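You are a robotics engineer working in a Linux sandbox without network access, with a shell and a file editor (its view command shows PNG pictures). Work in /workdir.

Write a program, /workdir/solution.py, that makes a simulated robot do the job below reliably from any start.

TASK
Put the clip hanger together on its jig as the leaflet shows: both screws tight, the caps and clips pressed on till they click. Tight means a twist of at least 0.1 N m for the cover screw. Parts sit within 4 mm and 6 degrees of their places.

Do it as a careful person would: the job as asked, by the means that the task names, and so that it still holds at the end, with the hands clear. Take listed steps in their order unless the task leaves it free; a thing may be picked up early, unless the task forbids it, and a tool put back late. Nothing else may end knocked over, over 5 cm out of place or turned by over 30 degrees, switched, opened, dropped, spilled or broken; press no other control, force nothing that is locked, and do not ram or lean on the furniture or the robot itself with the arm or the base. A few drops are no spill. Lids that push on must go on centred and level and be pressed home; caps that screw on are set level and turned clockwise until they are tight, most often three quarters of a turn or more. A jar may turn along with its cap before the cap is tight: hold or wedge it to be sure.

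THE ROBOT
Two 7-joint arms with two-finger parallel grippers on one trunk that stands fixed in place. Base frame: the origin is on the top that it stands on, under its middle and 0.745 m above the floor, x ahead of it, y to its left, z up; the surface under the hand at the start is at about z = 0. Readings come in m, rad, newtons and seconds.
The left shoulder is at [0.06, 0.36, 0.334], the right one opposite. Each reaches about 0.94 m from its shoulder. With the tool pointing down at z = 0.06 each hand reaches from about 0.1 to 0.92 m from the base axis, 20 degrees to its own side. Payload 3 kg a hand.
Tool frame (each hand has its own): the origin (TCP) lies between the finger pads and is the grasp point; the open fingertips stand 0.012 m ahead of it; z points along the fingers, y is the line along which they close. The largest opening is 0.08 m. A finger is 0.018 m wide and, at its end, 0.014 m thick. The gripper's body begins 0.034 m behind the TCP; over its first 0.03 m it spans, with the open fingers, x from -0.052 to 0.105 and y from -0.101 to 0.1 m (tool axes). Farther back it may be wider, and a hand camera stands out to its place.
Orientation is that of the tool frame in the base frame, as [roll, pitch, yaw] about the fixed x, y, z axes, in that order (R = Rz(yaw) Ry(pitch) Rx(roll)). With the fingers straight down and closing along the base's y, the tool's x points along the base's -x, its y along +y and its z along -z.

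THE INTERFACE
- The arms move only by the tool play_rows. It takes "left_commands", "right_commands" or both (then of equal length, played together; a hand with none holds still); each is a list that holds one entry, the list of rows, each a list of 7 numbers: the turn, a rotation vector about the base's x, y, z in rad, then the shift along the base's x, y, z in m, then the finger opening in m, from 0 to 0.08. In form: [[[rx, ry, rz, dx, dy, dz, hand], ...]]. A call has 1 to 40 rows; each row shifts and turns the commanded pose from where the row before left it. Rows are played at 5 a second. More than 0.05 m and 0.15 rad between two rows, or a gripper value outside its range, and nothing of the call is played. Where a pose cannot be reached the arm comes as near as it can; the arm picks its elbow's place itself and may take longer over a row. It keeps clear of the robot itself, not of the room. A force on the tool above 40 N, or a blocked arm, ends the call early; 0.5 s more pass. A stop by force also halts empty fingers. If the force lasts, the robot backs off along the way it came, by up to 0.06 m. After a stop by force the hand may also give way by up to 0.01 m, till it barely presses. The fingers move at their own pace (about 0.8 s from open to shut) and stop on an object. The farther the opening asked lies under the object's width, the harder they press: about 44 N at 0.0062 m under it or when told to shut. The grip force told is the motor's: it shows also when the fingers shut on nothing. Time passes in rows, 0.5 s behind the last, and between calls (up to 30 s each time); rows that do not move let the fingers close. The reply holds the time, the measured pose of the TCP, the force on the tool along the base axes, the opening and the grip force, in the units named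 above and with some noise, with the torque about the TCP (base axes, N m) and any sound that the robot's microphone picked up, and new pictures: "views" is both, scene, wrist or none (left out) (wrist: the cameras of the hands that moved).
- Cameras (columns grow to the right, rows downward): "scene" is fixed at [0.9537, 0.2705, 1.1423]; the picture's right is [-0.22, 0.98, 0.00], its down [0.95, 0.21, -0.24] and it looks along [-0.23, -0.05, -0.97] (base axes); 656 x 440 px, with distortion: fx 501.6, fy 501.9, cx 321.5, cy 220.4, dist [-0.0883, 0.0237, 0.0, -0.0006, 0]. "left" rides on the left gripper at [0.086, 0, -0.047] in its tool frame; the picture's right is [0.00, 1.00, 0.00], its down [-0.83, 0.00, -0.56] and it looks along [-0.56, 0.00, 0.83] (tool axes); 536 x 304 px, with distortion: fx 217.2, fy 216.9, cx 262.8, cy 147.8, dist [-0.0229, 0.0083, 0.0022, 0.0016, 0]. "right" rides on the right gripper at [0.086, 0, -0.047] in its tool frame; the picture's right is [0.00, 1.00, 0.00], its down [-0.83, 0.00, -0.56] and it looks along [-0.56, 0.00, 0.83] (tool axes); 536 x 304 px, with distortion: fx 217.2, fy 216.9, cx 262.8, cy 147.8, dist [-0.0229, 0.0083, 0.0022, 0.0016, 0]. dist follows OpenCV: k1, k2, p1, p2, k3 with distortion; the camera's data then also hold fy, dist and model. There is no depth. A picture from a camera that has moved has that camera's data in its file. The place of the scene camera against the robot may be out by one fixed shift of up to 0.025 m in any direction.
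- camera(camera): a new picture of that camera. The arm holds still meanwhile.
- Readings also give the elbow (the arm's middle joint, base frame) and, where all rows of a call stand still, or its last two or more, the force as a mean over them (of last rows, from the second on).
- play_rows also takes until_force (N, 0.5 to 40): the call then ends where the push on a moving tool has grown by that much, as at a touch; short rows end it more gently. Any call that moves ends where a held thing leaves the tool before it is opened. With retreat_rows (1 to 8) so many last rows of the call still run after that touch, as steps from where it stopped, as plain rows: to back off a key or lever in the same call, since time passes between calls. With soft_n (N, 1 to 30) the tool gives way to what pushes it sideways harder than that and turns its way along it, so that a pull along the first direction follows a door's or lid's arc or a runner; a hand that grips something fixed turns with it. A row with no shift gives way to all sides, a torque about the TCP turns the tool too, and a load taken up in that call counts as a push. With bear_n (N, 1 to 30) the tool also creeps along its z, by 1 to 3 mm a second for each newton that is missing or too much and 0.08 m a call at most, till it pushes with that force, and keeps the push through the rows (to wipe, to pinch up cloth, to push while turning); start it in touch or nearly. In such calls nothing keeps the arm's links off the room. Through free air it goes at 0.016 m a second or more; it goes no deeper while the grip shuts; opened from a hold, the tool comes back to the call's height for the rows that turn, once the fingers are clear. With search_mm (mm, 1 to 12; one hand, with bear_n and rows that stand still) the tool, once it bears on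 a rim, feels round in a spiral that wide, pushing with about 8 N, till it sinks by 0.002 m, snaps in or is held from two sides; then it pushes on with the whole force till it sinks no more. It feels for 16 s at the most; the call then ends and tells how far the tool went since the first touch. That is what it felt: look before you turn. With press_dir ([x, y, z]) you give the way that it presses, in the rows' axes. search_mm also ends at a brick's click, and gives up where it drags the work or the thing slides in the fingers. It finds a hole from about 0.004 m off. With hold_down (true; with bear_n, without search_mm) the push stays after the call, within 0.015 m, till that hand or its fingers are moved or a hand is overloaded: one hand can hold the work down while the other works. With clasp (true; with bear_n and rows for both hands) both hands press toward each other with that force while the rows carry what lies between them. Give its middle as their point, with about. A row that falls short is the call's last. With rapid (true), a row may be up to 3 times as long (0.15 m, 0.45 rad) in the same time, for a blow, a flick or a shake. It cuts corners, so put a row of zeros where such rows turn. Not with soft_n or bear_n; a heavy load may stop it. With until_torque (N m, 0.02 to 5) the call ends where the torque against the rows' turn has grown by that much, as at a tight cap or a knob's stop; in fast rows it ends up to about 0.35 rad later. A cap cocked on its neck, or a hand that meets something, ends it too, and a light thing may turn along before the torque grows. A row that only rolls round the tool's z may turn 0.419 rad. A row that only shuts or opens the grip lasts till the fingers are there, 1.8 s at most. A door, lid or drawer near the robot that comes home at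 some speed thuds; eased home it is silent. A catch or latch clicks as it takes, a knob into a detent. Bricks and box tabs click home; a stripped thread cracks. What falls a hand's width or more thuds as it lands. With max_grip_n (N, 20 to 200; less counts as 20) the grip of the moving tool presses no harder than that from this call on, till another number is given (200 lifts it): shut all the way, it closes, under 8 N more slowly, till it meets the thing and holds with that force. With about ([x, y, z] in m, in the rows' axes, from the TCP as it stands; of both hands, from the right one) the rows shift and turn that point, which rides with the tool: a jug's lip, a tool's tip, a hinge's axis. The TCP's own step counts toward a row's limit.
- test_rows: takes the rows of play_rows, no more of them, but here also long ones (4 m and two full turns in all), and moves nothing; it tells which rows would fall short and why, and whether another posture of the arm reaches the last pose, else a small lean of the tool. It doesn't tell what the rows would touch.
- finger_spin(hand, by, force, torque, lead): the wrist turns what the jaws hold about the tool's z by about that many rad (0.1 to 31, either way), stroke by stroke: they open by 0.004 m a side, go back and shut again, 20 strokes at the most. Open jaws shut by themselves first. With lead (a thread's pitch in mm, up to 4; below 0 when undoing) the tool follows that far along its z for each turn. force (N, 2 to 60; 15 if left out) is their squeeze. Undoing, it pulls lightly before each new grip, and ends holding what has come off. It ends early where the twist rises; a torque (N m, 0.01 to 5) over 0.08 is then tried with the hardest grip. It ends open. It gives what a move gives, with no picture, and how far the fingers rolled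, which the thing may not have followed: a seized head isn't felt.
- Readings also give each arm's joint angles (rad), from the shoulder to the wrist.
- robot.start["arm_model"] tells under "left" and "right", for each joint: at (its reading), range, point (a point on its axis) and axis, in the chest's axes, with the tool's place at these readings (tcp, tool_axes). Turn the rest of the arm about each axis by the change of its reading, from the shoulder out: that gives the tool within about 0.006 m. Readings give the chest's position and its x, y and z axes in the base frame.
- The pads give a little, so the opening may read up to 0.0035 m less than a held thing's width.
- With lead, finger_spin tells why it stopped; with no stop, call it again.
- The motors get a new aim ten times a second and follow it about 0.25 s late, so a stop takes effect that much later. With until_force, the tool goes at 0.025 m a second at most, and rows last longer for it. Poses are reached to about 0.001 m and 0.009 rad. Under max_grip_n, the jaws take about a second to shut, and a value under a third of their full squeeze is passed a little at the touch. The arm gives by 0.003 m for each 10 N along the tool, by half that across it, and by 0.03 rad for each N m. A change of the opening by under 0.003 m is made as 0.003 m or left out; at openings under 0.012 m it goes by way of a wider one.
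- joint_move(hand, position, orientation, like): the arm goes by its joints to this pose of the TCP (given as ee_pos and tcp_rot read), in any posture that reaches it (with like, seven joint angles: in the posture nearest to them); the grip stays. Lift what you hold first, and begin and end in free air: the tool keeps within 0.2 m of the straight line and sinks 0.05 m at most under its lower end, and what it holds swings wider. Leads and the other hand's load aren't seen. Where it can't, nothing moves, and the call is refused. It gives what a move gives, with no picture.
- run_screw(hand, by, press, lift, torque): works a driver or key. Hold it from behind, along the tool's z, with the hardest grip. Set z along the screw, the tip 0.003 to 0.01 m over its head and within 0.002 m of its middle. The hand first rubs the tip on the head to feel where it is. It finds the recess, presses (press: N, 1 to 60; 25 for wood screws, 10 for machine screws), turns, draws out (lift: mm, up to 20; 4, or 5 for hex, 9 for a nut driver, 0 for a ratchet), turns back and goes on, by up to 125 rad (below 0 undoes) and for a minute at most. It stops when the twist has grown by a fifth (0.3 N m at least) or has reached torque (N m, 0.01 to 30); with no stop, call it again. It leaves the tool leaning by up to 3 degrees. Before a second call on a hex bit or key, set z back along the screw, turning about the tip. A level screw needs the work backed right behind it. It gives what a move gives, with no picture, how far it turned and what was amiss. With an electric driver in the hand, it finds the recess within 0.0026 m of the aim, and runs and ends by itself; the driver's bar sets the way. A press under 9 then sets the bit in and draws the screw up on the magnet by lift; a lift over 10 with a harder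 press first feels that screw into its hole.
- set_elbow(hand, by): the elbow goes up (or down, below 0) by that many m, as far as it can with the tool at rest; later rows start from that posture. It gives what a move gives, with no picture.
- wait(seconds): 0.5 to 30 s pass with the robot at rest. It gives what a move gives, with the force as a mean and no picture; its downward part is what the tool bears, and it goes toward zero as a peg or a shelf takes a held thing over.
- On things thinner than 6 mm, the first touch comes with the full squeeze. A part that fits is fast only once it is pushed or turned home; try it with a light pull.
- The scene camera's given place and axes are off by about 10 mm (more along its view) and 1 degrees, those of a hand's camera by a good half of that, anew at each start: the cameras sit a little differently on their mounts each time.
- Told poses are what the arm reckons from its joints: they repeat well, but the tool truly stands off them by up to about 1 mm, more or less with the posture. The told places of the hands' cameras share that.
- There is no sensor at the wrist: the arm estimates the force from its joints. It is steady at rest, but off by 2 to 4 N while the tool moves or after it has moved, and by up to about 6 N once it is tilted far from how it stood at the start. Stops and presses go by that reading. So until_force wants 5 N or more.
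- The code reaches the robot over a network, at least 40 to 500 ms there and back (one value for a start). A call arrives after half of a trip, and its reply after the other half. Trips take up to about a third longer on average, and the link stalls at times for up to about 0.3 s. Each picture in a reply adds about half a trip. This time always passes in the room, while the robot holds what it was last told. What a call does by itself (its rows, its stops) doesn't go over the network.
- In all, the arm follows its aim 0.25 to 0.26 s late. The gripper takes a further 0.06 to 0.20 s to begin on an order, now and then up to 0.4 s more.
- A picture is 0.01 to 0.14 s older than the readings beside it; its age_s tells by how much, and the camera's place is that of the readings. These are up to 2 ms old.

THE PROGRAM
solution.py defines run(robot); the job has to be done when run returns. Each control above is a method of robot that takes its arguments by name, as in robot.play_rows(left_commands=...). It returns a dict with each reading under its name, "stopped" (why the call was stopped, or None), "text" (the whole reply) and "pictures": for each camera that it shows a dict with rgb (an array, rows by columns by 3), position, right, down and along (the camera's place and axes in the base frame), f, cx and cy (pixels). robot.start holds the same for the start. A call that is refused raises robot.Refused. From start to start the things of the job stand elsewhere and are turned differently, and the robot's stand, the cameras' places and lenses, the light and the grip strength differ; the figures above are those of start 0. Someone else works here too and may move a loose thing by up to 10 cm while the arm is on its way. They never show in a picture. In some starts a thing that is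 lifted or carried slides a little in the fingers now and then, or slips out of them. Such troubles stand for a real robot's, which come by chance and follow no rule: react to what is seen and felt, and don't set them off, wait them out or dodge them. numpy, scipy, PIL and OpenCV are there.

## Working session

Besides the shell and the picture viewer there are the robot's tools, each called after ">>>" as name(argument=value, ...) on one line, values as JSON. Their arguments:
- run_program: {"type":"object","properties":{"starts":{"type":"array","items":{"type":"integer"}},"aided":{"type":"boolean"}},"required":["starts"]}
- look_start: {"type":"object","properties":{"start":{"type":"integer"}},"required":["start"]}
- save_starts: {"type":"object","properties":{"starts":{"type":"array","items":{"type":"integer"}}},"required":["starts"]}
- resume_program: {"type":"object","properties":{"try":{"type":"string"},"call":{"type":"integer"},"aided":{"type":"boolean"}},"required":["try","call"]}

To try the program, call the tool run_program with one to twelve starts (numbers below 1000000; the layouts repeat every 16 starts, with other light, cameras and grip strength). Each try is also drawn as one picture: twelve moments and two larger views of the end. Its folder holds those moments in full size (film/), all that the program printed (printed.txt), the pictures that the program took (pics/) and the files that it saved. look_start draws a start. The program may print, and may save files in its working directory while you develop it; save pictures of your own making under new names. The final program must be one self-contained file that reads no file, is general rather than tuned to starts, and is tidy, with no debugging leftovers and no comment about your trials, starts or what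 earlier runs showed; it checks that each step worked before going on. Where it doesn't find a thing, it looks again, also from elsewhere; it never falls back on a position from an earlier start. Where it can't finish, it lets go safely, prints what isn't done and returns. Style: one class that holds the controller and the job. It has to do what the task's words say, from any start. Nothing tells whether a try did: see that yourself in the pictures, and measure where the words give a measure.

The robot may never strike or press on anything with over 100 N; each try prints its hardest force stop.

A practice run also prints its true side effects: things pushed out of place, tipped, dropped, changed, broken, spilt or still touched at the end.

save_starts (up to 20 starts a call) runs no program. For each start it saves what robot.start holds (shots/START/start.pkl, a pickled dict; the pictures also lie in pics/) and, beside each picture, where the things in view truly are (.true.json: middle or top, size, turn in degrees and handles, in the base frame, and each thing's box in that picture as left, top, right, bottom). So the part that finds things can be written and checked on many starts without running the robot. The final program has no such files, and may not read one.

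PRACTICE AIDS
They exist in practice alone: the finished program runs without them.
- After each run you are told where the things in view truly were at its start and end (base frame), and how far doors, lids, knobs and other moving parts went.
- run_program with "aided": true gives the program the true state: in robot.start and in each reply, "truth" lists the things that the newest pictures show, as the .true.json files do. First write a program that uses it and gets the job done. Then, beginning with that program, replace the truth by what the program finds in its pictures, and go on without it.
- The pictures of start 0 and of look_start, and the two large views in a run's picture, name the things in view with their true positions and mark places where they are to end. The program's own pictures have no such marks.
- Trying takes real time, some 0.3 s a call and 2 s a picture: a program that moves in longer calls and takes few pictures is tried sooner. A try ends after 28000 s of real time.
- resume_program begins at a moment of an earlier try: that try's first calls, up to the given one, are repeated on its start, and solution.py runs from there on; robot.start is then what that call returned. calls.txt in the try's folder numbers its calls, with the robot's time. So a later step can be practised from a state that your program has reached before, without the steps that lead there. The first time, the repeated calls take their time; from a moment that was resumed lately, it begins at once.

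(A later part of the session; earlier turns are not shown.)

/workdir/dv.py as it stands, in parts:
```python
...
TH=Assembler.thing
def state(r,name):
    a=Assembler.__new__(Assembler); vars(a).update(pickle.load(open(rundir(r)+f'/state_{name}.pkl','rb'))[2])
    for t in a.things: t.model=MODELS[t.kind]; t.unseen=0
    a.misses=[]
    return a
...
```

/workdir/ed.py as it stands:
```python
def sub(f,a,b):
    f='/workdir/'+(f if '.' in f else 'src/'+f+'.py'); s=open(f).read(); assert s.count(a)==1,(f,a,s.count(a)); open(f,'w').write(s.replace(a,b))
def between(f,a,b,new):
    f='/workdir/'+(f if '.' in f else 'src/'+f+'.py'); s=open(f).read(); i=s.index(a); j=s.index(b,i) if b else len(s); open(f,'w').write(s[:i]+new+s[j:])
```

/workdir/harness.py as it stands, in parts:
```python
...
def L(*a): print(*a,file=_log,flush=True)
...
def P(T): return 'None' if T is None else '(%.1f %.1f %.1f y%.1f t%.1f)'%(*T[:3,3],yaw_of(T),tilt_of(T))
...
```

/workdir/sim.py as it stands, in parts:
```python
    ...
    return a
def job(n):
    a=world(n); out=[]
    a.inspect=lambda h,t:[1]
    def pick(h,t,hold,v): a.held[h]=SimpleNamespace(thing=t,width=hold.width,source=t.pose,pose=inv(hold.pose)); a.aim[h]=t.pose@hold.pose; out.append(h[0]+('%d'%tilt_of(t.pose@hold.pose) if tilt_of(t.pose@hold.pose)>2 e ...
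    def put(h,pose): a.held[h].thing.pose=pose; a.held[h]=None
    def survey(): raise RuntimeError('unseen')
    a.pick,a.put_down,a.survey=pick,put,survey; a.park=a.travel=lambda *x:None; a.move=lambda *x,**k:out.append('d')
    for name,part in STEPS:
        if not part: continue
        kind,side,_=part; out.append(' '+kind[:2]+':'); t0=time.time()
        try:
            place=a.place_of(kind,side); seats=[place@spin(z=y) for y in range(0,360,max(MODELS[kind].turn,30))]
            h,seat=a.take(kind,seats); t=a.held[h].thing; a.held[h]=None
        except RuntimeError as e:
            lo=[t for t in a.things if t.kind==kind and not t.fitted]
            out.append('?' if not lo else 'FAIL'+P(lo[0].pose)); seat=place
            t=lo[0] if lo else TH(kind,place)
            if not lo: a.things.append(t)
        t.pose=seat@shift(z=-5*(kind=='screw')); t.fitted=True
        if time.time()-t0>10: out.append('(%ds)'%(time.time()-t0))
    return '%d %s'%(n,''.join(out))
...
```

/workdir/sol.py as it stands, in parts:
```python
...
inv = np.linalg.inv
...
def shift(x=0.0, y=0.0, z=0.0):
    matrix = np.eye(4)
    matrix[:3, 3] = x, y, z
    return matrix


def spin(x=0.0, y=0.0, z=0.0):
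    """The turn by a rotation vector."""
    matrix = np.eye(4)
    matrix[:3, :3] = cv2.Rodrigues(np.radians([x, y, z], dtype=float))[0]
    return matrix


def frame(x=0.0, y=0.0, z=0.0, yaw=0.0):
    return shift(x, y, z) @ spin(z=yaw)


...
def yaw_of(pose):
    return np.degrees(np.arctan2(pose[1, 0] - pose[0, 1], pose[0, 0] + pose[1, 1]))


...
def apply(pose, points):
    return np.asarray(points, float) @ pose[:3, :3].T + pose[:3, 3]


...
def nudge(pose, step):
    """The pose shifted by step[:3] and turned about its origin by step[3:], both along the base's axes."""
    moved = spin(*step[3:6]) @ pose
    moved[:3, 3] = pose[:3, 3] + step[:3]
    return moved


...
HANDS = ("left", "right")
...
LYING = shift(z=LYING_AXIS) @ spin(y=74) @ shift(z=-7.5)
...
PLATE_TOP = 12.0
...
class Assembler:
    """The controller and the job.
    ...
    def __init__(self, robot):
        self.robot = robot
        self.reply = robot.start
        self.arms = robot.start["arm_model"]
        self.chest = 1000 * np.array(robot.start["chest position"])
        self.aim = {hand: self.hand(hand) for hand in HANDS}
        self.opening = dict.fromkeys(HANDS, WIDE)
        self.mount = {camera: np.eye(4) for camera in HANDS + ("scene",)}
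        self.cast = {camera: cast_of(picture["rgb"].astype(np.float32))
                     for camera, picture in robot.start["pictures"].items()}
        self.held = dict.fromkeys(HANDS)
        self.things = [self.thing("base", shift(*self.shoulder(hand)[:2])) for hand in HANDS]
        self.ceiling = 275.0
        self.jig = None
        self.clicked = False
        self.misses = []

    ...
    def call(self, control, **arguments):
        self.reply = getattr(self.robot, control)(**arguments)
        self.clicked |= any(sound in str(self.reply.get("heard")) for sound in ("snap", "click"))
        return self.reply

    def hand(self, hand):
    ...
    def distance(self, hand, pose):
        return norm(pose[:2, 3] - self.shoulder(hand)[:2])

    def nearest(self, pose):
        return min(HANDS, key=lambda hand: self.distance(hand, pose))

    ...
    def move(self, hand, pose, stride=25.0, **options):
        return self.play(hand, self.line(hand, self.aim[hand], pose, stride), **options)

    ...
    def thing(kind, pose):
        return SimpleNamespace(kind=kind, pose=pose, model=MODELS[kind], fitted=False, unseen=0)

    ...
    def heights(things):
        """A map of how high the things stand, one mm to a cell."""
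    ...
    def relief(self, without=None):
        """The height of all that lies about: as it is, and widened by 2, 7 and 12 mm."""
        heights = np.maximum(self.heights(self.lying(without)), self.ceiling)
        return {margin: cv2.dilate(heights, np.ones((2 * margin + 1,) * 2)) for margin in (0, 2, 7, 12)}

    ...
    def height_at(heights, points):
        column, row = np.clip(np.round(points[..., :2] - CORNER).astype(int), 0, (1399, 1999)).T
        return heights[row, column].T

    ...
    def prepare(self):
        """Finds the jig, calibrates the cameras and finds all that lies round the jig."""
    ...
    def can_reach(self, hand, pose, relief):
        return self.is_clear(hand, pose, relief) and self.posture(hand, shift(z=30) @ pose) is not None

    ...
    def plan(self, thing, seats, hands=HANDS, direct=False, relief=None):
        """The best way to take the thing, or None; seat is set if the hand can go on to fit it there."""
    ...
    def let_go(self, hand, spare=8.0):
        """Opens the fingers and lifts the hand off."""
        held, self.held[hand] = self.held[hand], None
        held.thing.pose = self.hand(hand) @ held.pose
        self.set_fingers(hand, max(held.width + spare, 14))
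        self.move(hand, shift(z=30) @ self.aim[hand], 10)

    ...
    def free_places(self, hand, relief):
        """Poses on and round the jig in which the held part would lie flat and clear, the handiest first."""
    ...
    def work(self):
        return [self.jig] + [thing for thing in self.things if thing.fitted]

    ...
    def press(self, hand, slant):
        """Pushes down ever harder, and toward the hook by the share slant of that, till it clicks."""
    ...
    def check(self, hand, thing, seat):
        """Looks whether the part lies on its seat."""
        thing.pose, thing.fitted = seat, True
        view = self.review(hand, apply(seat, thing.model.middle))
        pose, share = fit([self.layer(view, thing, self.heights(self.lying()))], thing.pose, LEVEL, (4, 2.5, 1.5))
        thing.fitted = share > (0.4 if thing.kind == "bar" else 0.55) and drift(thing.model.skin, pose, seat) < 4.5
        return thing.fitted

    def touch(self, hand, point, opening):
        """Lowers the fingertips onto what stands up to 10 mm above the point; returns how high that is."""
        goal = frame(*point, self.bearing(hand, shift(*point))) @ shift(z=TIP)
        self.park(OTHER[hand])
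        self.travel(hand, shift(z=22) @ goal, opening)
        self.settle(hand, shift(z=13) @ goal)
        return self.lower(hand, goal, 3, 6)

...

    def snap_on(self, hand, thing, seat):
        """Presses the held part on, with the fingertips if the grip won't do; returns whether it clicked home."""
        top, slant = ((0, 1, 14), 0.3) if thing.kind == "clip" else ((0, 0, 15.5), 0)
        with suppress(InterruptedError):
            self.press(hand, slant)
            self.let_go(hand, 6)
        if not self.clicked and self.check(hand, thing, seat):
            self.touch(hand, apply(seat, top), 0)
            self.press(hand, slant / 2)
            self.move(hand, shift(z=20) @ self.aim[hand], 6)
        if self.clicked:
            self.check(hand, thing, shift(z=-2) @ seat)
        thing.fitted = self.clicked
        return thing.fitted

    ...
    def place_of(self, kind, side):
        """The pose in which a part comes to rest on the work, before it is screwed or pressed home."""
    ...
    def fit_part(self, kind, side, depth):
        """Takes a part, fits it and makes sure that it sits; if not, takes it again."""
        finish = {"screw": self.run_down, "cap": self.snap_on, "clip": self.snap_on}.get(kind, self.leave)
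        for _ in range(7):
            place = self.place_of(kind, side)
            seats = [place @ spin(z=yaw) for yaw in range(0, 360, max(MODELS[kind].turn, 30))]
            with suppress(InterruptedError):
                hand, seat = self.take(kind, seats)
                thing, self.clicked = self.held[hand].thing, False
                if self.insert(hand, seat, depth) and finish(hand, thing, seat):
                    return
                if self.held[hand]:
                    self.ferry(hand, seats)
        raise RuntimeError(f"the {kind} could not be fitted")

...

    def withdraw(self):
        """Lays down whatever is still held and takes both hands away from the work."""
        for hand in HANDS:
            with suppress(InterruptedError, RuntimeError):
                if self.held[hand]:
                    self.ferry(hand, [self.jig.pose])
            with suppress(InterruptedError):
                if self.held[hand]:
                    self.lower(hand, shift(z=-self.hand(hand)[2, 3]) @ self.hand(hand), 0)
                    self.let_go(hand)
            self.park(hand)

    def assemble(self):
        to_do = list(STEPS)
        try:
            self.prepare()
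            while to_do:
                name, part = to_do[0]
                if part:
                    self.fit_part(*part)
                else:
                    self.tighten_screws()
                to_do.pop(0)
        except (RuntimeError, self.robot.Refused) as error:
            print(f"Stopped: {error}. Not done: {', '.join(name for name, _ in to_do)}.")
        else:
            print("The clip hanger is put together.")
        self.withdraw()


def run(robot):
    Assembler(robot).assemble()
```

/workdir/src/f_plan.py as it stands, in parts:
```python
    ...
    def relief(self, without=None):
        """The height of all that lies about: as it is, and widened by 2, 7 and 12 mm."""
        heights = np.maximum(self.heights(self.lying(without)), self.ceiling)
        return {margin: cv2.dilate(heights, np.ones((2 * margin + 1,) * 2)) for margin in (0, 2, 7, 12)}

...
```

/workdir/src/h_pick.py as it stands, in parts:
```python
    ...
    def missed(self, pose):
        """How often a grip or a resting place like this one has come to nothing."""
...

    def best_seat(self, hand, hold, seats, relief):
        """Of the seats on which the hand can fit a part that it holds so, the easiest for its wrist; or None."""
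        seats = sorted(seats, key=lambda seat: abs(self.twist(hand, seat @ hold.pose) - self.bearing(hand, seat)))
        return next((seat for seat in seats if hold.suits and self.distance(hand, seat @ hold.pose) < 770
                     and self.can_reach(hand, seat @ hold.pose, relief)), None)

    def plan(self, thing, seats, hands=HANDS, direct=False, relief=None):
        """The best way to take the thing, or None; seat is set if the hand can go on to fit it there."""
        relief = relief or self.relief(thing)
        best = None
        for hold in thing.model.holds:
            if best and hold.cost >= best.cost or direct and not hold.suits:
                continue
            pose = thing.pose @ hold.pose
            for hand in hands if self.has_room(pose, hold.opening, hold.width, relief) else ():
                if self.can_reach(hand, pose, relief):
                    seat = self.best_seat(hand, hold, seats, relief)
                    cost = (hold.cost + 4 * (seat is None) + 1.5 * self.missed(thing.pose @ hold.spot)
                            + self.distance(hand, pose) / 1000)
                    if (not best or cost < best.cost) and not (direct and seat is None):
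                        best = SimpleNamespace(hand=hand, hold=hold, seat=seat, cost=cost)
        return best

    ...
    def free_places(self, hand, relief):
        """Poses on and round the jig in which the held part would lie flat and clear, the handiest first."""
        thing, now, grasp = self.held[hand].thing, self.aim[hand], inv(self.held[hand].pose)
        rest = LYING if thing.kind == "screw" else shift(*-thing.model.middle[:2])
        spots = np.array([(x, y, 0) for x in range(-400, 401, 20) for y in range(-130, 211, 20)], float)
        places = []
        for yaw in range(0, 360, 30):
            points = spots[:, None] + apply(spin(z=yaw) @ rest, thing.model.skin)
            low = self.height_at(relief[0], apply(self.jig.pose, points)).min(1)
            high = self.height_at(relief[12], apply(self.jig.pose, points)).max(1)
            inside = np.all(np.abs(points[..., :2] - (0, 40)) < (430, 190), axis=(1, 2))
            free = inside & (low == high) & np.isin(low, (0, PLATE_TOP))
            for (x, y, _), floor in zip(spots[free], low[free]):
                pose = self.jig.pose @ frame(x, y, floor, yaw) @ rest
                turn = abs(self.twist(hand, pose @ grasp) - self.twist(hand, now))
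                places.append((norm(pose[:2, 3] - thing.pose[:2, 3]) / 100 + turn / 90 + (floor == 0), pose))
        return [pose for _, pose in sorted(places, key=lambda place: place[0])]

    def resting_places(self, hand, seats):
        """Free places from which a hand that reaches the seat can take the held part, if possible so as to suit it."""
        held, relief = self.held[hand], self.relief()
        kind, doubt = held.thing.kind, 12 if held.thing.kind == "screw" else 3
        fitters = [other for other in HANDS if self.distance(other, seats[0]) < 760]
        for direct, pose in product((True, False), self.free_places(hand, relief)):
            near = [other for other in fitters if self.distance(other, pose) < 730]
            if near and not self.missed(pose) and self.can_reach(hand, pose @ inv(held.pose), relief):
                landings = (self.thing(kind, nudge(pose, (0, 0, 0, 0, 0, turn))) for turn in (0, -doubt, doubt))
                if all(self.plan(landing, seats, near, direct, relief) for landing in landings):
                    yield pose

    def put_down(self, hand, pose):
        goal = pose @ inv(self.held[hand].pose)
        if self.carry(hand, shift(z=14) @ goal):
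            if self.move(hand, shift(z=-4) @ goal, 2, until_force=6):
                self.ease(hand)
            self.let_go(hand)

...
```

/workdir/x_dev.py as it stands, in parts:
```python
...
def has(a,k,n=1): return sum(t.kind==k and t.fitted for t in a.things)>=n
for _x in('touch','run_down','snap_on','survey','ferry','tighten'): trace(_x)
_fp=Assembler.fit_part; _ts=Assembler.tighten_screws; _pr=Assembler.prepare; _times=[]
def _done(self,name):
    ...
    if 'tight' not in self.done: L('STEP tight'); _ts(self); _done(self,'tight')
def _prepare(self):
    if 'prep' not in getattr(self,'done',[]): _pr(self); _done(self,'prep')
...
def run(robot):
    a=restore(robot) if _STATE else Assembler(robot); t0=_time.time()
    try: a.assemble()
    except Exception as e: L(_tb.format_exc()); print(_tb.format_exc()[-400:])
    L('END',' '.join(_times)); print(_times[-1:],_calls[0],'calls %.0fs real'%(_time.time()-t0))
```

```bash
cd /workdir && cat > t1.py <<'E'
exec(open('dv.py').read())
a=state('55_278','cover')
seats=[a.place_of('screw',1)@spin(z=y) for y in range(0,360,30)]
s=min((t for t in a.things if t.kind=='screw'),key=lambda t:t.pose[1,3])
s.pose=frame(679.4,-365.6,0,177)@shift(*-LYING[:2,3])@LYING
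p=a.plan(s,seats,['right']); print(P(p.hold.pose),p.cost)
h='right'; a.aim[h]=s.pose@p.hold.pose; a.held[h]=SimpleNamespace(thing=s,pose=inv(p.hold.pose),width=11,source=s.pose)
t0=time.time(); rel=a.relief(); fp=a.free_places(h,rel); print(len(fp))
from collections import Counter
for pose in fp:
    if a.distance('left',pose)<730 and a.can_reach(h,pose@inv(a.held[h].pose),rel):
        r=[bool(a.plan(TH('screw',nudge(pose,(0,0,0,0,0,t))),seats,['left'],True,rel)) for t in (0,-12,12)]
        if sum(r)>=2: print(P(pose),r)
print(time.time()-t0)
E
python3 t1.py | awk 'NR<25 || NR%10==0' | head -60
```

```text
(-7.1 0.0 12.6 y0.0 t74.0) 6.180653337918918
3728
(568.1 -113.2 2.2 y29.9 t74.0) [True, False, True]
(548.1 -113.1 2.2 y29.9 t74.0) [True, False, True]
(548.1 -93.1 2.2 y29.9 t74.0) [True, True, False]
8.548414945602417
```

```bash
cd /workdir && cat > t1.py <<'E'
exec(open('dv.py').read())
a=state('55_278','cover')
seats=[a.place_of('screw',1)@spin(z=y) for y in range(0,360,30)]
s=min((t for t in a.things if t.kind=='screw'),key=lambda t:t.pose[1,3])
s.pose=frame(681.5,10.3,12,177)@shift(*-LYING[:2,3])@LYING
p=a.plan(s,seats,['left']); print(P(p.hold.pose),p.cost)
h='left'; a.aim[h]=s.pose@p.hold.pose; a.held[h]=SimpleNamespace(thing=s,pose=inv(p.hold.pose),width=11,source=s.pose)
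t0=time.time(); rel=a.relief(); fp=a.free_places(h,rel); print(len(fp))
from collections import Counter,defaultdict
D=defaultdict(list)
for pose in fp:
    if a.distance('left',pose)<730:
        r=[bool(a.plan(TH('screw',nudge(pose,(0,0,0,0,0,t))),seats,['left'],True,rel)) for t in (0,-12,12)]
        if r[0]: D[round(yaw_of(pose)),sum(r),a.can_reach(h,pose@inv(a.held[h].pose),rel)].append(pose[:3,3].round().astype(int).tolist())
for k in sorted(D): print(k,len(D[k]),np.min(D[k],0),np.max(D[k],0))
print(time.time()-t0)
E
python3 t1.py
```

```text
(-7.1 0.0 12.6 y0.0 t74.0) 6.8468032165947665
3728
(-120, 1, True) 2 [718 457   2] [738 457   2]
(-120, 2, True) 13 [658 457   2] [759 537  14]
(-120, 3, True) 1 [778 476   2] [778 476   2]
(-90, 1, True) 2 [614  38  14] [634  38  14]
(-90, 2, True) 4 [595  38   2] [654 518  14]
(-90, 3, True) 20 [615 477   2] [775 557  14]
(-60, 1, np.False_) 3 [511 -23   2] [531 517   2]
(-60, 1, True) 3 [551 457   2] [731 497   2]
(-60, 2, np.False_) 4 [511  -3   2] [551 517   2]
(-60, 2, True) 14 [571 457   2] [751 517   2]
(-60, 3, np.False_) 1 [551 517   2] [551 517   2]
(-60, 3, True) 13 [631 477   2] [711 537  14]
(-30, 1, np.False_) 1 [509 494   2] [509 494   2]
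(-30, 1, True) 3 [509 474   2] [589 514   2]
(-30, 2, np.False_) 4 [508 -26   2] [529 454   2]
(-30, 2, True) 10 [569 434   2] [669 514   2]
(-30, 3, True) 17 [549 454   2] [649 514   2]
(0, 1, np.False_) 6 [447 -89   2] [548 510   2]
(0, 1, True) 1 [508 490   2] [508 490   2]
(0, 2, np.False_) 9 [467 -90   2] [528 510   2]
(0, 2, True) 9 [548 410   2] [628 490   2]
(0, 3, np.False_) 1 [528 450   2] [528 450   2]
(0, 3, True) 8 [528 410   2] [648 490   2]
(30, 1, np.False_) 1 [669 427   2] [669 427   2]
(30, 1, True) 2 [568 -93   2] [588 -93   2]
(30, 2, np.False_) 10 [ 508 -113    2] [669 467   2]
(30, 2, True) 6 [ 548 -113    2] [609 467   2]
(30, 3, np.False_) 3 [ 528 -113    2] [549 447   2]
(30, 3, True) 3 [569 427   2] [589 447   2]
(60, 1, np.False_) 2 [451 424   2] [471 444   2]
(60, 1, True) 1 [691 484   2] [691 484   2]
(60, 2, np.False_) 4 [491 384   2] [631 424   2]
(60, 2, True) 8 [571 384   2] [731 444   2]
(60, 3, np.False_) 6 [471 364   2] [691 424   2]
(60, 3, True) 12 [571 384   2] [691 444   2]
(90, 1, True) 3 [755 423   2] [775 463   2]
(90, 2, np.False_) 1 [515 403   2] [515 403   2]
(90, 2, True) 9 [615 303   2] [775 543  14]
(90, 3, np.False_) 3 [475 423   2] [575 423   2]
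(90, 3, True) 30 [575 383   2] [775 523  14]
(120, 1, False) 4 [478 264   2] [638 444  14]
(120, 2, False) 8 [618 284  14] [678 344  14]
(120, 2, True) 12 [598 384   2] [738 444   2]
(120, 3, np.False_) 2 [758 384   2] [778 384   2]
(120, 3, True) 14 [618 384   2] [778 524  14]
25.679805517196655
```

```bash
cd /workdir && cat ed.py && cat > e1.py <<'E'
from ed import *
sub('h_pick','''        spots = np.array([(x, y, 0) for x in range(-400, 401, 20) for y in range(-130, 211, 20)], float)
        places = []
''','''        spots = np.array([(x, y, 0) for x in range(-400, 401, 20) for y in range(-130, 211, 20)], float)
        ground, places = np.minimum(self.heights([self.jig]), PLATE_TOP), []
''')
sub('h_pick','''            low = self.height_at(relief[0], apply(self.jig.pose, points)).min(1)
''','''            low = self.height_at(ground, apply(self.jig.pose, points)).min(1)
''')
sub('h_pick','''            free = inside & (low == high) & np.isin(low, (0, PLATE_TOP))
''','''            free = inside & (low == high)
''')
between('h_pick','''        kind, doubt = held.thing.kind''','''    def put_down''','''        kind, fitters = held.thing.kind, self.fitters(seats)
        demands = [(True, 12)] * (kind == "screw") + [(True, 3), (False, 3)]
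        for (direct, doubt), pose in product(demands, self.free_places(hand, relief)):
            near = [other for other in fitters if self.distance(other, pose) < 730]
            if near and not self.missed(pose) and self.can_reach(hand, pose @ inv(held.pose), relief):
                landings = (self.thing(kind, nudge(pose, (0, 0, 0, 0, 0, turn))) for turn in (0, -doubt, doubt))
                if all(self.plan(landing, seats, near, direct, relief) for landing in landings):
                    yield pose

''')
sub('h_pick','''    def best_seat(''','''    def fitters(self, seats):
        """The hands that reach as far as these seats."""
        return [hand for hand in HANDS if self.distance(hand, seats[0]) < 760]

    def best_seat(''')
sub('h_pick','''                    cost = (hold.cost + 4 * (seat is None) + 1.5 * self.missed(thing.pose @ hold.spot)
                            + self.distance(hand, pose) / 1000)
''','''                    detour = 0 if seat is not None else 4 if hand in self.fitters(seats) else 5.2
                    cost = hold.cost + detour + 1.5 * self.missed(thing.pose @ hold.spot) + self.distance(hand, pose) / 1000
''')
E
python3 e1.py; grep -n "def resting_places" -A14 src/h_pick.py; grep -n "relief\[0\]" src/*
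```

```text
def sub(f,a,b):
    f='/workdir/'+(f if '.' in f else 'src/'+f+'.py'); s=open(f).read(); assert s.count(a)==1,(f,a,s.count(a)); open(f,'w').write(s.replace(a,b))
def between(f,a,b,new):
    f='/workdir/'+(f if '.' in f else 'src/'+f+'.py'); s=open(f).read(); i=s.index(a); j=s.index(b,i) if b else len(s); open(f,'w').write(s[:i]+new+s[j:])
171:    def resting_places(self, hand, seats):
172-        """Free places from which a hand that reaches the seat can take the held part, if possible so as to suit it."""
173-        held, relief = self.held[hand], self.relief()
174-        kind, fitters = held.thing.kind, self.fitters(seats)
175-        demands = [(True, 12)] * (kind == "screw") + [(True, 3), (False, 3)]
176-        for (direct, doubt), pose in product(demands, self.free_places(hand, relief)):
177-            near = [other for other in fitters if self.distance(other, pose) < 730]
178-            if near and not self.missed(pose) and self.can_reach(hand, pose @ inv(held.pose), relief):
179-                landings = (self.thing(kind, nudge(pose, (0, 0, 0, 0, 0, turn))) for turn in (0, -doubt, doubt))
180-                if all(self.plan(landing, seats, near, direct, relief) for landing in landings):
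181-                    yield pose
182-
183-    def put_down(self, hand, pose):
184-        goal = pose @ inv(self.held[hand].pose)
185-        if self.carry(hand, shift(z=14) @ goal):
```

```bash
cd /workdir && cat > e1.py <<'E'
from ed import *
sub('h_pick','else 5.2','else 4.8')
sub('f_plan','''as it is, and widened by 2, 7 and 12 mm."""''','''widened by 2, 7 and 12 mm."""''') if 'as it is, and widened' in open('src/f_plan.py').read() else None
E
python3 e1.py; grep -n "widened by\|for margin in" src/*; sed -n 150,173p src/b_models.py; sed -n 1,25p src/a_geometry.py
```

```text
src/f_plan.py:24:        """The height of all that lies about: widened by 2, 7 and 12 mm."""
src/f_plan.py:26:        return {margin: cv2.dilate(heights, np.ones((2 * margin + 1,) * 2)) for margin in (0, 2, 7, 12)}
    "bar": bar_model(),
    "cap": model([(disc(0, 0, 16), 0, 13), (disc(0, 0, 12.8), 13, 15.5)],
                 bore(0, 0, 12.8, 15, 24) * [1, 1, 1, -1, -1, 1, 1, 1, 1],
                 grip(0, 0, 5, ROUND, 16, 3) + grip(0, 0, 5, range(0, 360, 10), 16, 0, 5, (0,), (-6, 6)),
                 ["brass"], [disc(0, 0, 16)], (3, 11), 1),
    "clip": model([(box(0, -10, 24, 61.5), 0, 14)], rim(box(0, -10, 24, 61.5), 14, 3, 2.5),
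                  grip(0, -10, 5, [0, 180], 61.5, 3) + grip(0, -10, 4, [90, -90], 24, 4, 1), (),
                  [box(0, -10, 24, 61.5)], (0, 14))}

PANELS = ([(-94, 35), (30, 15), (44, 64), (-80, 84)], box(126.5, 49, 115, 58),
          [(-197, 216), (-114, 202), (-105, 235), (-187, 248)], [(-196, 32), (-115, 18), (-106, 49), (-188, 64)],
          box(-100, 120, 200, 46), [(5, 120), (87, 106), (96, 139), (14, 152)], box(0, 204, 200, 41),
          [(106, 120), (187, 106), (197, 139), (115, 152)], [(106, 207), (188, 193), (197, 226), (115, 239)])
PARTS = ["cover", "yoke", "right arm", "left arm", "bar", "hook", "cap", "cap", "clip", "clip", "screw", "screw"]
STEPS = [("yoke", ("yoke", 0, 5)), ("hook", ("hook", 0, 12)), ("right arm", ("right arm", 1, 19)),
         ("left arm", ("left arm", -1, 19)), ("cover", ("cover", 0, 5)), ("right screw", ("screw", 1, 6)),
         ("left screw", ("screw", -1, 6)), ("tightening of the screws", None), ("bar", ("bar", 0, 19)),
         ("right cap", ("cap", 1, 5)), ("left cap", ("cap", -1, 5)), ("right clip", ("clip", 1, 10)),
         ("left clip", ("clip", -1, 10))]
SURE = {"clip": 0.66, "screw": 0.5, "hook": 0.4, "cap": 0.5}
NEAR = {"bar": 220, "left arm": 160, "right arm": 160, "screw": 100, "cap": 110, "clip": 120}
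ACROSS = {"clip": 0, "bar": 90}
LEVEL = 5, 5, 0.01, 0.01, 0.01, 5
FREE = 5, 5, 5, 8, 8, 5
"""Puts the clip hanger together on its jig.

Lengths are in mm, angles in degrees and poses are 4 x 4 matrices in the base frame. The jig's frame has its
origin on the table under the middle of the yoke's nest, x along the yoke and y toward the hook.
"""
from contextlib import suppress
from itertools import chain, islice, product
from types import SimpleNamespace

import cv2
import numpy as np
from scipy import ndimage
from scipy.optimize import least_squares
from scipy.spatial import cKDTree
from scipy.spatial.transform import Rotation

inv = np.linalg.inv
norm = np.linalg.norm


# ---------------------------------------------------------------- geometry

def shift(x=0.0, y=0.0, z=0.0):
    matrix = np.eye(4)
    matrix[:3, 3] = x, y, z
```

```bash
cd /workdir && cat > e1.py <<'E'
from ed import *
sub('f_plan','''The height of all that lies about: widened by''','''The height of all that lies about, widened by''')
sub('f_plan','(0, 2, 7, 12)','(2, 7, 12)')
between('b_models','STEPS = [','SURE = ','')
sub('e_robot','''        self.clicked = False
''','''        self.heard = ""
''')
sub('e_robot','''        self.clicked |= any(sound in str(self.reply.get("heard")) for sound in ("snap", "click"))
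        return self.reply
''','''        self.heard += str(self.reply.get("heard") or "")
        return self.reply

    @property
    def clicked(self):
        return "snap" in self.heard or "click" in self.heard
''')
between('i_fit','    def snap_on(',None,'''    def press_top(self, hand, kind, pose):
        """Presses with the closed fingertips on a cap or a clip that lies so."""
        self.touch(hand, apply(pose, (0, 1, 14) if kind == "clip" else (0, 0, 15.5)), 0)
        self.press(hand, 0.15 * (kind == "clip"))
        self.move(hand, shift(z=20) @ self.aim[hand], 6)

    def snap_on(self, hand, thing, seat):
        """Presses the held part on, with the fingertips if the grip won't do; returns whether it clicked home."""
        with suppress(InterruptedError):
            self.press(hand, 0.3 * (thing.kind == "clip"))
            self.let_go(hand, 6)
        if not self.clicked and self.check(hand, thing, seat):
            self.press_top(hand, thing.kind, seat)
        if self.clicked:
            self.check(hand, thing, shift(z=-2) @ seat)
        thing.fitted = self.clicked
        return thing.fitted

    def is_home(self, cap):
        """Presses on a cap once more; returns whether nothing clicked or popped."""
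        self.heard = ""
        self.press_top(self.nearest(cap.pose), "cap", cap.pose)
        return not self.heard
''')
sub('j_job','''thing, self.clicked = self.held[hand].thing, False''','''thing, self.heard = self.held[hand].thing, ""''')
sub('j_job','''    def withdraw(self):''','''    def secure_caps(self):
        caps = [thing for thing in self.work() if thing.kind == "cap"]
        if not any(all([self.is_home(cap) for cap in caps]) for _ in range(4)):
            raise RuntimeError("a cap does not stay on")

    def withdraw(self):''')
between('j_job','    def assemble(self):','        else:\n            print("The clip','''    def assemble(self):
        """Goes through the leaflet's steps; a part is given by its kind, its side and the depth of its guides."""
        steps = [("yoke", self.fit_part, "yoke", 0, 5),
                 ("hook", self.fit_part, "hook", 0, 12),
                 ("right arm", self.fit_part, "right arm", 1, 19),
                 ("left arm", self.fit_part, "left arm", -1, 19),
                 ("cover", self.fit_part, "cover", 0, 5),
                 ("right screw", self.fit_part, "screw", 1, 6),
                 ("left screw", self.fit_part, "screw", -1, 6),
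                 ("tightening the screws", self.tighten_screws),
                 ("bar", self.fit_part, "bar", 0, 19),
                 ("right cap", self.fit_part, "cap", 1, 5),
                 ("left cap", self.fit_part, "cap", -1, 5),
                 ("pressing the caps home", self.secure_caps),
                 ("right clip", self.fit_part, "clip", 1, 10),
                 ("left clip", self.fit_part, "clip", -1, 10),
                 ("checking the caps", self.secure_caps)]
        try:
            self.prepare()
            while steps:
                _, step, *arguments = steps[0]
                step(*arguments)
                steps.pop(0)
        except (RuntimeError, self.robot.Refused) as error:
            print(f"Stopped: {error}. Not done: {', '.join(name for name, *_ in steps)}.")
''')
sub('sim.py','def job(n):','''STEPS=[(k,(k,s,0)) for k,s in(('yoke',0),('hook',0),('right arm',1),('left arm',-1),('cover',0),('screw',1),('screw',-1),('bar',0),('cap',1),('cap',-1),('clip',1),('clip',-1))]
def job(n):''')
sub('x_dev.py','def _prepare(self):','''_sc=Assembler.secure_caps
def _secure(self):
    self.nsec=getattr(self,'nsec',0)+1; name='secure2' if 'clip2' in self.done and self.nsec>1 else 'secure1'
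    if name not in self.done and not(name=='secure1' and 'clip1' in self.done): L('STEP',name); _sc(self); _done(self,name)
Assembler.secure_caps=_secure
def _prepare(self):''')
sub('x_dev.py',"'ferry','tighten'","'ferry','tighten','is_home'")
sub('x_dev.py',"t0=_time.time()\n","t0=_time.time(); a.nsec=0; a.heard=''\n")
E
python3 e1.py; grep -n "clicked" src/* harness.py; cat harness.py | head -70; cat build.py
```

```text
src/e_robot.py:35:    def clicked(self):
src/i_fit.py:93:                if height > 2 and not self.clicked:
src/i_fit.py:97:            if self.clicked or height < max(depth / 3, 2.5) and astray < 6:
src/i_fit.py:108:            if self.clicked or norm(self.force(hand)) > 37:
src/i_fit.py:222:        """Presses the held part on, with the fingertips if the grip won't do; returns whether it clicked home."""
src/i_fit.py:226:        if not self.clicked and self.check(hand, thing, seat):
src/i_fit.py:228:        if self.clicked:
src/i_fit.py:230:        thing.fitted = self.clicked
src/i_fit.py:234:        """Presses on a cap once more; returns whether nothing clicked or popped."""
import pickle as _pk, base64 as _b64, zlib as _zl, sys as _sys, traceback as _tb
_n=[0]; _tag=['']; _calls=[0]; _seen={}
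_view=Assembler.view
def _who():
    f=_sys._getframe(2)
    while f and f.f_code.co_name in('snap','play','move','look','look_on_jig','<listcomp>','_logged','w'): f=f.f_back
    return f.f_code.co_name.replace('_','')
def _logged(self,camera,picture):
    v=_view(self,camera,picture); _n[0]+=1
    d=dict(vars(v)); d['rgb']=picture['rgb']; d['maps']=None; d['clear']=d['clear'].astype(np.uint8); d['truth']=self.reply.get('truth'); d['time']=self.reply.get('time_s'); d['call']=_calls[0]
    d['things']=[(t.kind,t.pose.copy(),t.fitted) for t in self.things]; d['held']={h:(x.thing.kind,x.pose.copy()) for h,x in self.held.items() if x}
    _pk.dump(d,open(f'view_{_n[0]:03d}_{_who()}{_tag[0]}.pkl','wb')); v.number=_n[0]
    return v
Assembler.view=_logged
_call=Assembler.call
_log=open('log.txt','w') if 'DV' not in globals() else None
def L(*a): print(*a,file=_log,flush=True)
def _counted(self,control,**k):
    r=_call(self,control,**k); _calls[0]+=1
    h=k.get('hand') or ('left' if 'left_commands' in k else 'right')
    o=' '.join(f'{x[:7]}={S(y)}' for x,y in k.items() if 'commands' not in x and x!='hand')
    odd={x:y for x,y in r.items() if not (control=='set_elbow' and 'out of reach' in x) and not x.startswith(('left_','right_','chest','stopped in')) and 'joints allow' not in x and x not in('text','pictures','truth','time_s','stopped','stops so far') and not x.startswith('hardest')}
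    L('   #%d %.0fs %s %s %s'%(_calls[0],r['time_s'],_who(),h[0],'' if control=='play_rows' else control),o or '',P(self.hand(h)),'w%.1f'%self.width(h),'F',np.round(r[h+'_contact_force'],0),'q%.1f/%d'%(r[h+'_joint angles'][2],1000*r[h+'_elbow'][2]),(r['stopped'] or '').replace('the force on the tool changed by as much as was asked','TOUCH').replace('it sank and bears again, or is held from two sides','SANK').split('; the commanded')[0].replace('stopped in ',''),odd or '')
    return r
Assembler.call=_counted
np.set_printoptions(suppress=True)
def P(T): return 'None' if T is None else '(%.1f %.1f %.1f y%.1f t%.1f)'%(*T[:3,3],yaw_of(T),tilt_of(T))
_KIND={'pinned yoke':('yoke',(0,0,11.5)),'brass hook':('hook',(0,43.5,7)),'left hanger arm':('left arm',(-96.5,-28.5,16.5)),'right hanger arm':('right arm',(96.5,-28.5,16.5)),
 'yoke cover':('cover',(0,0,2.5)),'cranked trouser bar':('bar',(0,-12.5,7.5)),'cover screw':('screw',(0,0,7.5)),'domed cap':('cap',(0,0,8)),'trouser clip':('clip',(0,-10,7)),
 'fittings board':('board',(0,0,9)),'leaflet':('leaflet',(0,96,132.5)),'stubby screwdriver':('screwdriver',None)}
def true_things(truth):
    if isinstance(truth,dict): truth=truth['things']
    out=[]
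    for t in truth or []:
        if t['name'] not in _KIND: continue
        k,c=_KIND[t['name']]; p=1000*np.array(t['centre'])
        T=frame(p[0],p[1],0) if c is None else frame(*p,t['yaw'])@shift(*-np.array(c))
        out.append((k,T,p,t))
    return out
def ERR(a,kind,pose):
    c=apply(pose,_KIND2[kind]); o=[x for x in true_things(a.reply.get('truth')) if x[0]==kind]
    if not o: return ''
    k,T,p,t=min(o,key=lambda x:norm(x[2]-c)); turn=MODELS[kind].turn
    return 'err %s yaw %.1f tilt %s'%((c-p).round(1),(yaw_of(pose)-t['yaw']+turn/2)%turn-turn/2,t['tilt'])
_KIND2={k:c or (0,0,52) for k,c in _KIND.values()}
def save(a,name):
    d={k:v for k,v in vars(a).items() if k not in('robot','reply')}; ms=[t.model for t in a.things]
    for t in a.things: t.model=None
    _pk.dump((_calls[0],_n[0],d),open(f'state_{name}.pkl','wb')); L('STATE',name,_calls[0])
    for t,m in zip(a.things,ms): t.model=m
def restore(robot):
    a=Assembler.__new__(Assembler); _calls[0],_n[0],d=_pk.loads(_zl.decompress(_b64.b64decode(_STATE))); vars(a).update(d); a.robot=robot; a.reply=robot.start
    for t in a.things: t.model=MODELS[t.kind]; t.unseen=getattr(t,'unseen',0)
    a.misses=getattr(a,'misses',[])
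    return a
def trace(name,show=None,owner=None):
    f=getattr(Assembler,name)
    def w(self,*x,**k):
        r=f(self,*x,**k); L(name,*(S(y) for y in x),'->',S(r),show(self,r,*x) if show else ''); return r
    setattr(Assembler,name,w)
def S(y):
    if isinstance(y,np.ndarray): return P(y) if y.shape==(4,4) else str(y.round(1)) if y.size<8 else 'arr'
    if isinstance(y,(list,tuple)): return '['+' '.join(S(z) for z in y[:6])+']'
    if isinstance(y,SimpleNamespace): return y.kind+P(y.pose) if hasattr(y,'kind') else 'v%s'%y.number if hasattr(y,'number') else '{'+' '.join(k+'='+S(v) for k,v in vars(y).items() if k not in('grip','play','suits','width'))+'}'
    return '%.2f'%y if isinstance(y,(float,np.floating)) else str(y)
def TX(r): return ' | '.join(l for l in r['text'].split('\n') if not l.startswith(('right_','chest','left_joint','left_elbow','left_ee','left_tcp','truth')))
def TR(a,name):
    t=a.reply.get('truth') or []
    if isinstance(t,dict): t=t['things']
    return [x for x in t if x['name']==name]
import sys,glob,pickle,zlib,base64
src=''.join(open(f).read() for f in sorted(glob.glob('/workdir/src/*.py')))
open('/workdir/sol.py','w').write(src)
args=sys.argv[1:]; state='None'
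if '-r' in args:
    i=args.index('-r'); a,b=args[i+1].split('_'); d=glob.glob(f'/workdir/runs/{int(a):03d}_start{b}')[0]; raw=open(f'{d}/state_{args[i+2]}.pkl','rb').read()
    print('resume',d.split('/')[-1],'call',pickle.loads(raw)[0]); state=repr(base64.b64encode(zlib.compress(raw)).decode()); args=args[:i]
if args:
    src+='\n\n_STATE='+state+'\n'+open('/workdir/harness.py').read()+'\n\n'+''.join(open(f).read()+'\n' for f in args)
open('/workdir/solution.py','w').write(src)
compile(src,'solution.py','exec')
```

```bash
cd /workdir && python3 sim.py 2 6 && python3 build.py x_dev.py -r 55_255 cap2
```

```text
2  yo:rl ho:rl ri:l le:r10l co:l sc:? sc:? ba:l ca:l ca:l cl:l cl:l10l
6  yo:rl ho:l ri:l le:l co:l sc:r45l45 sc:rr45r45l45(43s) ba:l ca:l ca:l10l cl:l cl:l
resume 055_start255 call 713
```

```bash
cd /workdir && sed -e "s/def put(h,pose): /def put(h,pose): print('put',h,a.held[h].thing.kind,P(pose)); /" -e "s/def pick(h,t,hold,v): /def pick(h,t,hold,v): print('pick',h,t.kind,P(t.pose),round(hold.cost,2)); /" sim.py > t2.py && echo "print(job(6))" >> t2.py && python3 t2.py | grep screw
```

```text
pick right screw (667.3 -359.6 2.2 y-49.0 t74.0) 0.57
put right screw (528.8 -113.6 2.2 y30.0 t74.0)
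pick left screw (528.8 -113.6 2.2 y30.0 t74.0) 0.57
pick right screw (750.6 -219.2 1.0 y177.0 t29.0) 0.57
put right screw (568.8 -113.6 2.2 y30.0 t74.0)
pick left screw (568.8 -113.6 2.2 y30.0 t74.0) 0.57
```

>>> resume_program(try="055_start255", call=713, aided=true)

```text
start 255: the program ran to its end; ended at 2087 s after 249 calls; force stops 1, the hardest at 41 N; side effects: none; picture: runs/057_start255/film.png
truly, at the start (base frame, m): pinned yoke middle [0.532, -0.346, 0.012], turned 161.0 degrees; brass hook middle [0.775, -0.348, 0.005], turned -114.0 degrees; left hanger arm middle [0.809, -0.021, 0.017], turned 53.0 degrees; right hanger arm middle [0.804, 0.324, 0.017], turned -41.0 degrees; yoke cover middle [0.585, -0.165, 0.021], turned 180.0 degrees; cranked trouser bar middle [0.65, 0.519, 0.008], turned 180.0 degrees; cover screw middle [0.522, -0.09, 0.004], turned -59.0 degrees; cover screw middle [0.535, -0.05, 0.004], turned 121.0 degrees; domed cap middle [0.495, -0.017, 0.008], turned -160.0 degrees; trouser clip middle [0.764, 0.623, 0.007], turned 45.0 degrees; domed cap middle [0.831, 0.444, 0.008], turned -32.0 degrees; trouser clip middle [0.511, 0.335, 0.007], turned -178.0 degrees; fittings board middle [0.667, -0.205, 0.009], turned 90.0 degrees; leaflet middle [0.313, 0.072, 0.133], turned 87.0 degrees
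truly, at the end (base frame, m): pinned yoke middle [0.665, 0.17, 0.024], turned 90.0 degrees; brass hook middle [0.62, 0.17, 0.023], turned 90.0 degrees; left hanger arm middle [0.694, 0.074, 0.033], turned 90.0 degrees; right hanger arm middle [0.694, 0.266, 0.033], turned 89.0 degrees; yoke cover middle [0.665, 0.17, 0.033], turned 90.0 degrees; cranked trouser bar middle [0.738, 0.169, 0.038], turned 90.0 degrees; cover screw middle [0.665, 0.146, 0.032], turned 42.0 degrees; cover screw middle [0.665, 0.194, 0.032], turned 152.0 degrees; domed cap middle [0.726, 0.336, 0.05], turned 168.0 degrees; trouser clip middle [0.763, 0.084, 0.039], turned 89.0 degrees; domed cap middle [0.725, 0.004, 0.05], turned -8.0 degrees; trouser clip middle [0.764, 0.254, 0.039], turned 90.0 degrees; stubby screwdriver middle [0.582, 0.66, 0.052], turned -123.0 degrees; screwdriver stand middle [0.583, 0.662, 0.019], turned 62.0 degrees
The clip hanger is put together.
['secure2 960/2081'] 962 calls 603s real
```

```bash
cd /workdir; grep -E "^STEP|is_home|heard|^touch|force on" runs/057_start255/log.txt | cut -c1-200
```

```text
STEP secure1
touch left [725.8   3.2  57.5] 0 -> 2.80 
   #732 1715s press l   (727.0 2.1 70.7 y-28.2 t0.5) w0.0 F [-2. -1. 23.] q0.1/437  {'heard': 'snap'}
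is_home cap(725.8 3.2 42.0 y-30.0 t0.0) -> False 
touch left [726.2 335.8  57.5] 0 -> 1.60 
is_home cap(726.2 335.8 42.0 y-30.0 t0.0) -> True 
touch left [725.8   3.2  57.5] 0 -> 1.70 
is_home cap(725.8 3.2 42.0 y-30.0 t0.0) -> True 
touch left [726.2 335.8  57.5] 0 -> 1.60 
is_home cap(726.2 335.8 42.0 y-30.0 t0.0) -> True 
STEP clip1
   #856 1907s press l   (763.9 252.2 47.6 y90.2 t1.0) w62.6 F [ 5. -0. 22.] q-0.1/472  {'heard': 'snap'}
STEP clip2
   #896 1984s press l   (762.0 81.5 48.0 y89.1 t1.4) w62.6 F [ 4.  2. 21.] q-0.1/428  {'heard': 'snap'}
STEP secure2
touch left [725.1   2.6  57.5] 0 -> 1.60 
   #931 2037s press l   (726.5 2.3 71.2 y-28.2 t1.3) w0.0 F [0. 0. 1.] q0.2/440 row 2 (left hand): the force on the tool passed its limit at 41 N (the readings are from after the stop) 
is_home cap(725.1 2.6 42.0 y-30.0 t0.0) -> True 
touch left [726.5 335.8  57.5] 0 -> 1.70 
is_home cap(726.5 335.8 42.0 y-30.0 t0.0) -> True 
```

```bash
cd /workdir && python3 build.py && python3 -m pyflakes solution.py 2>/dev/null | head; wc solution.py
```

```text
 1751 11581 90881 solution.py
```

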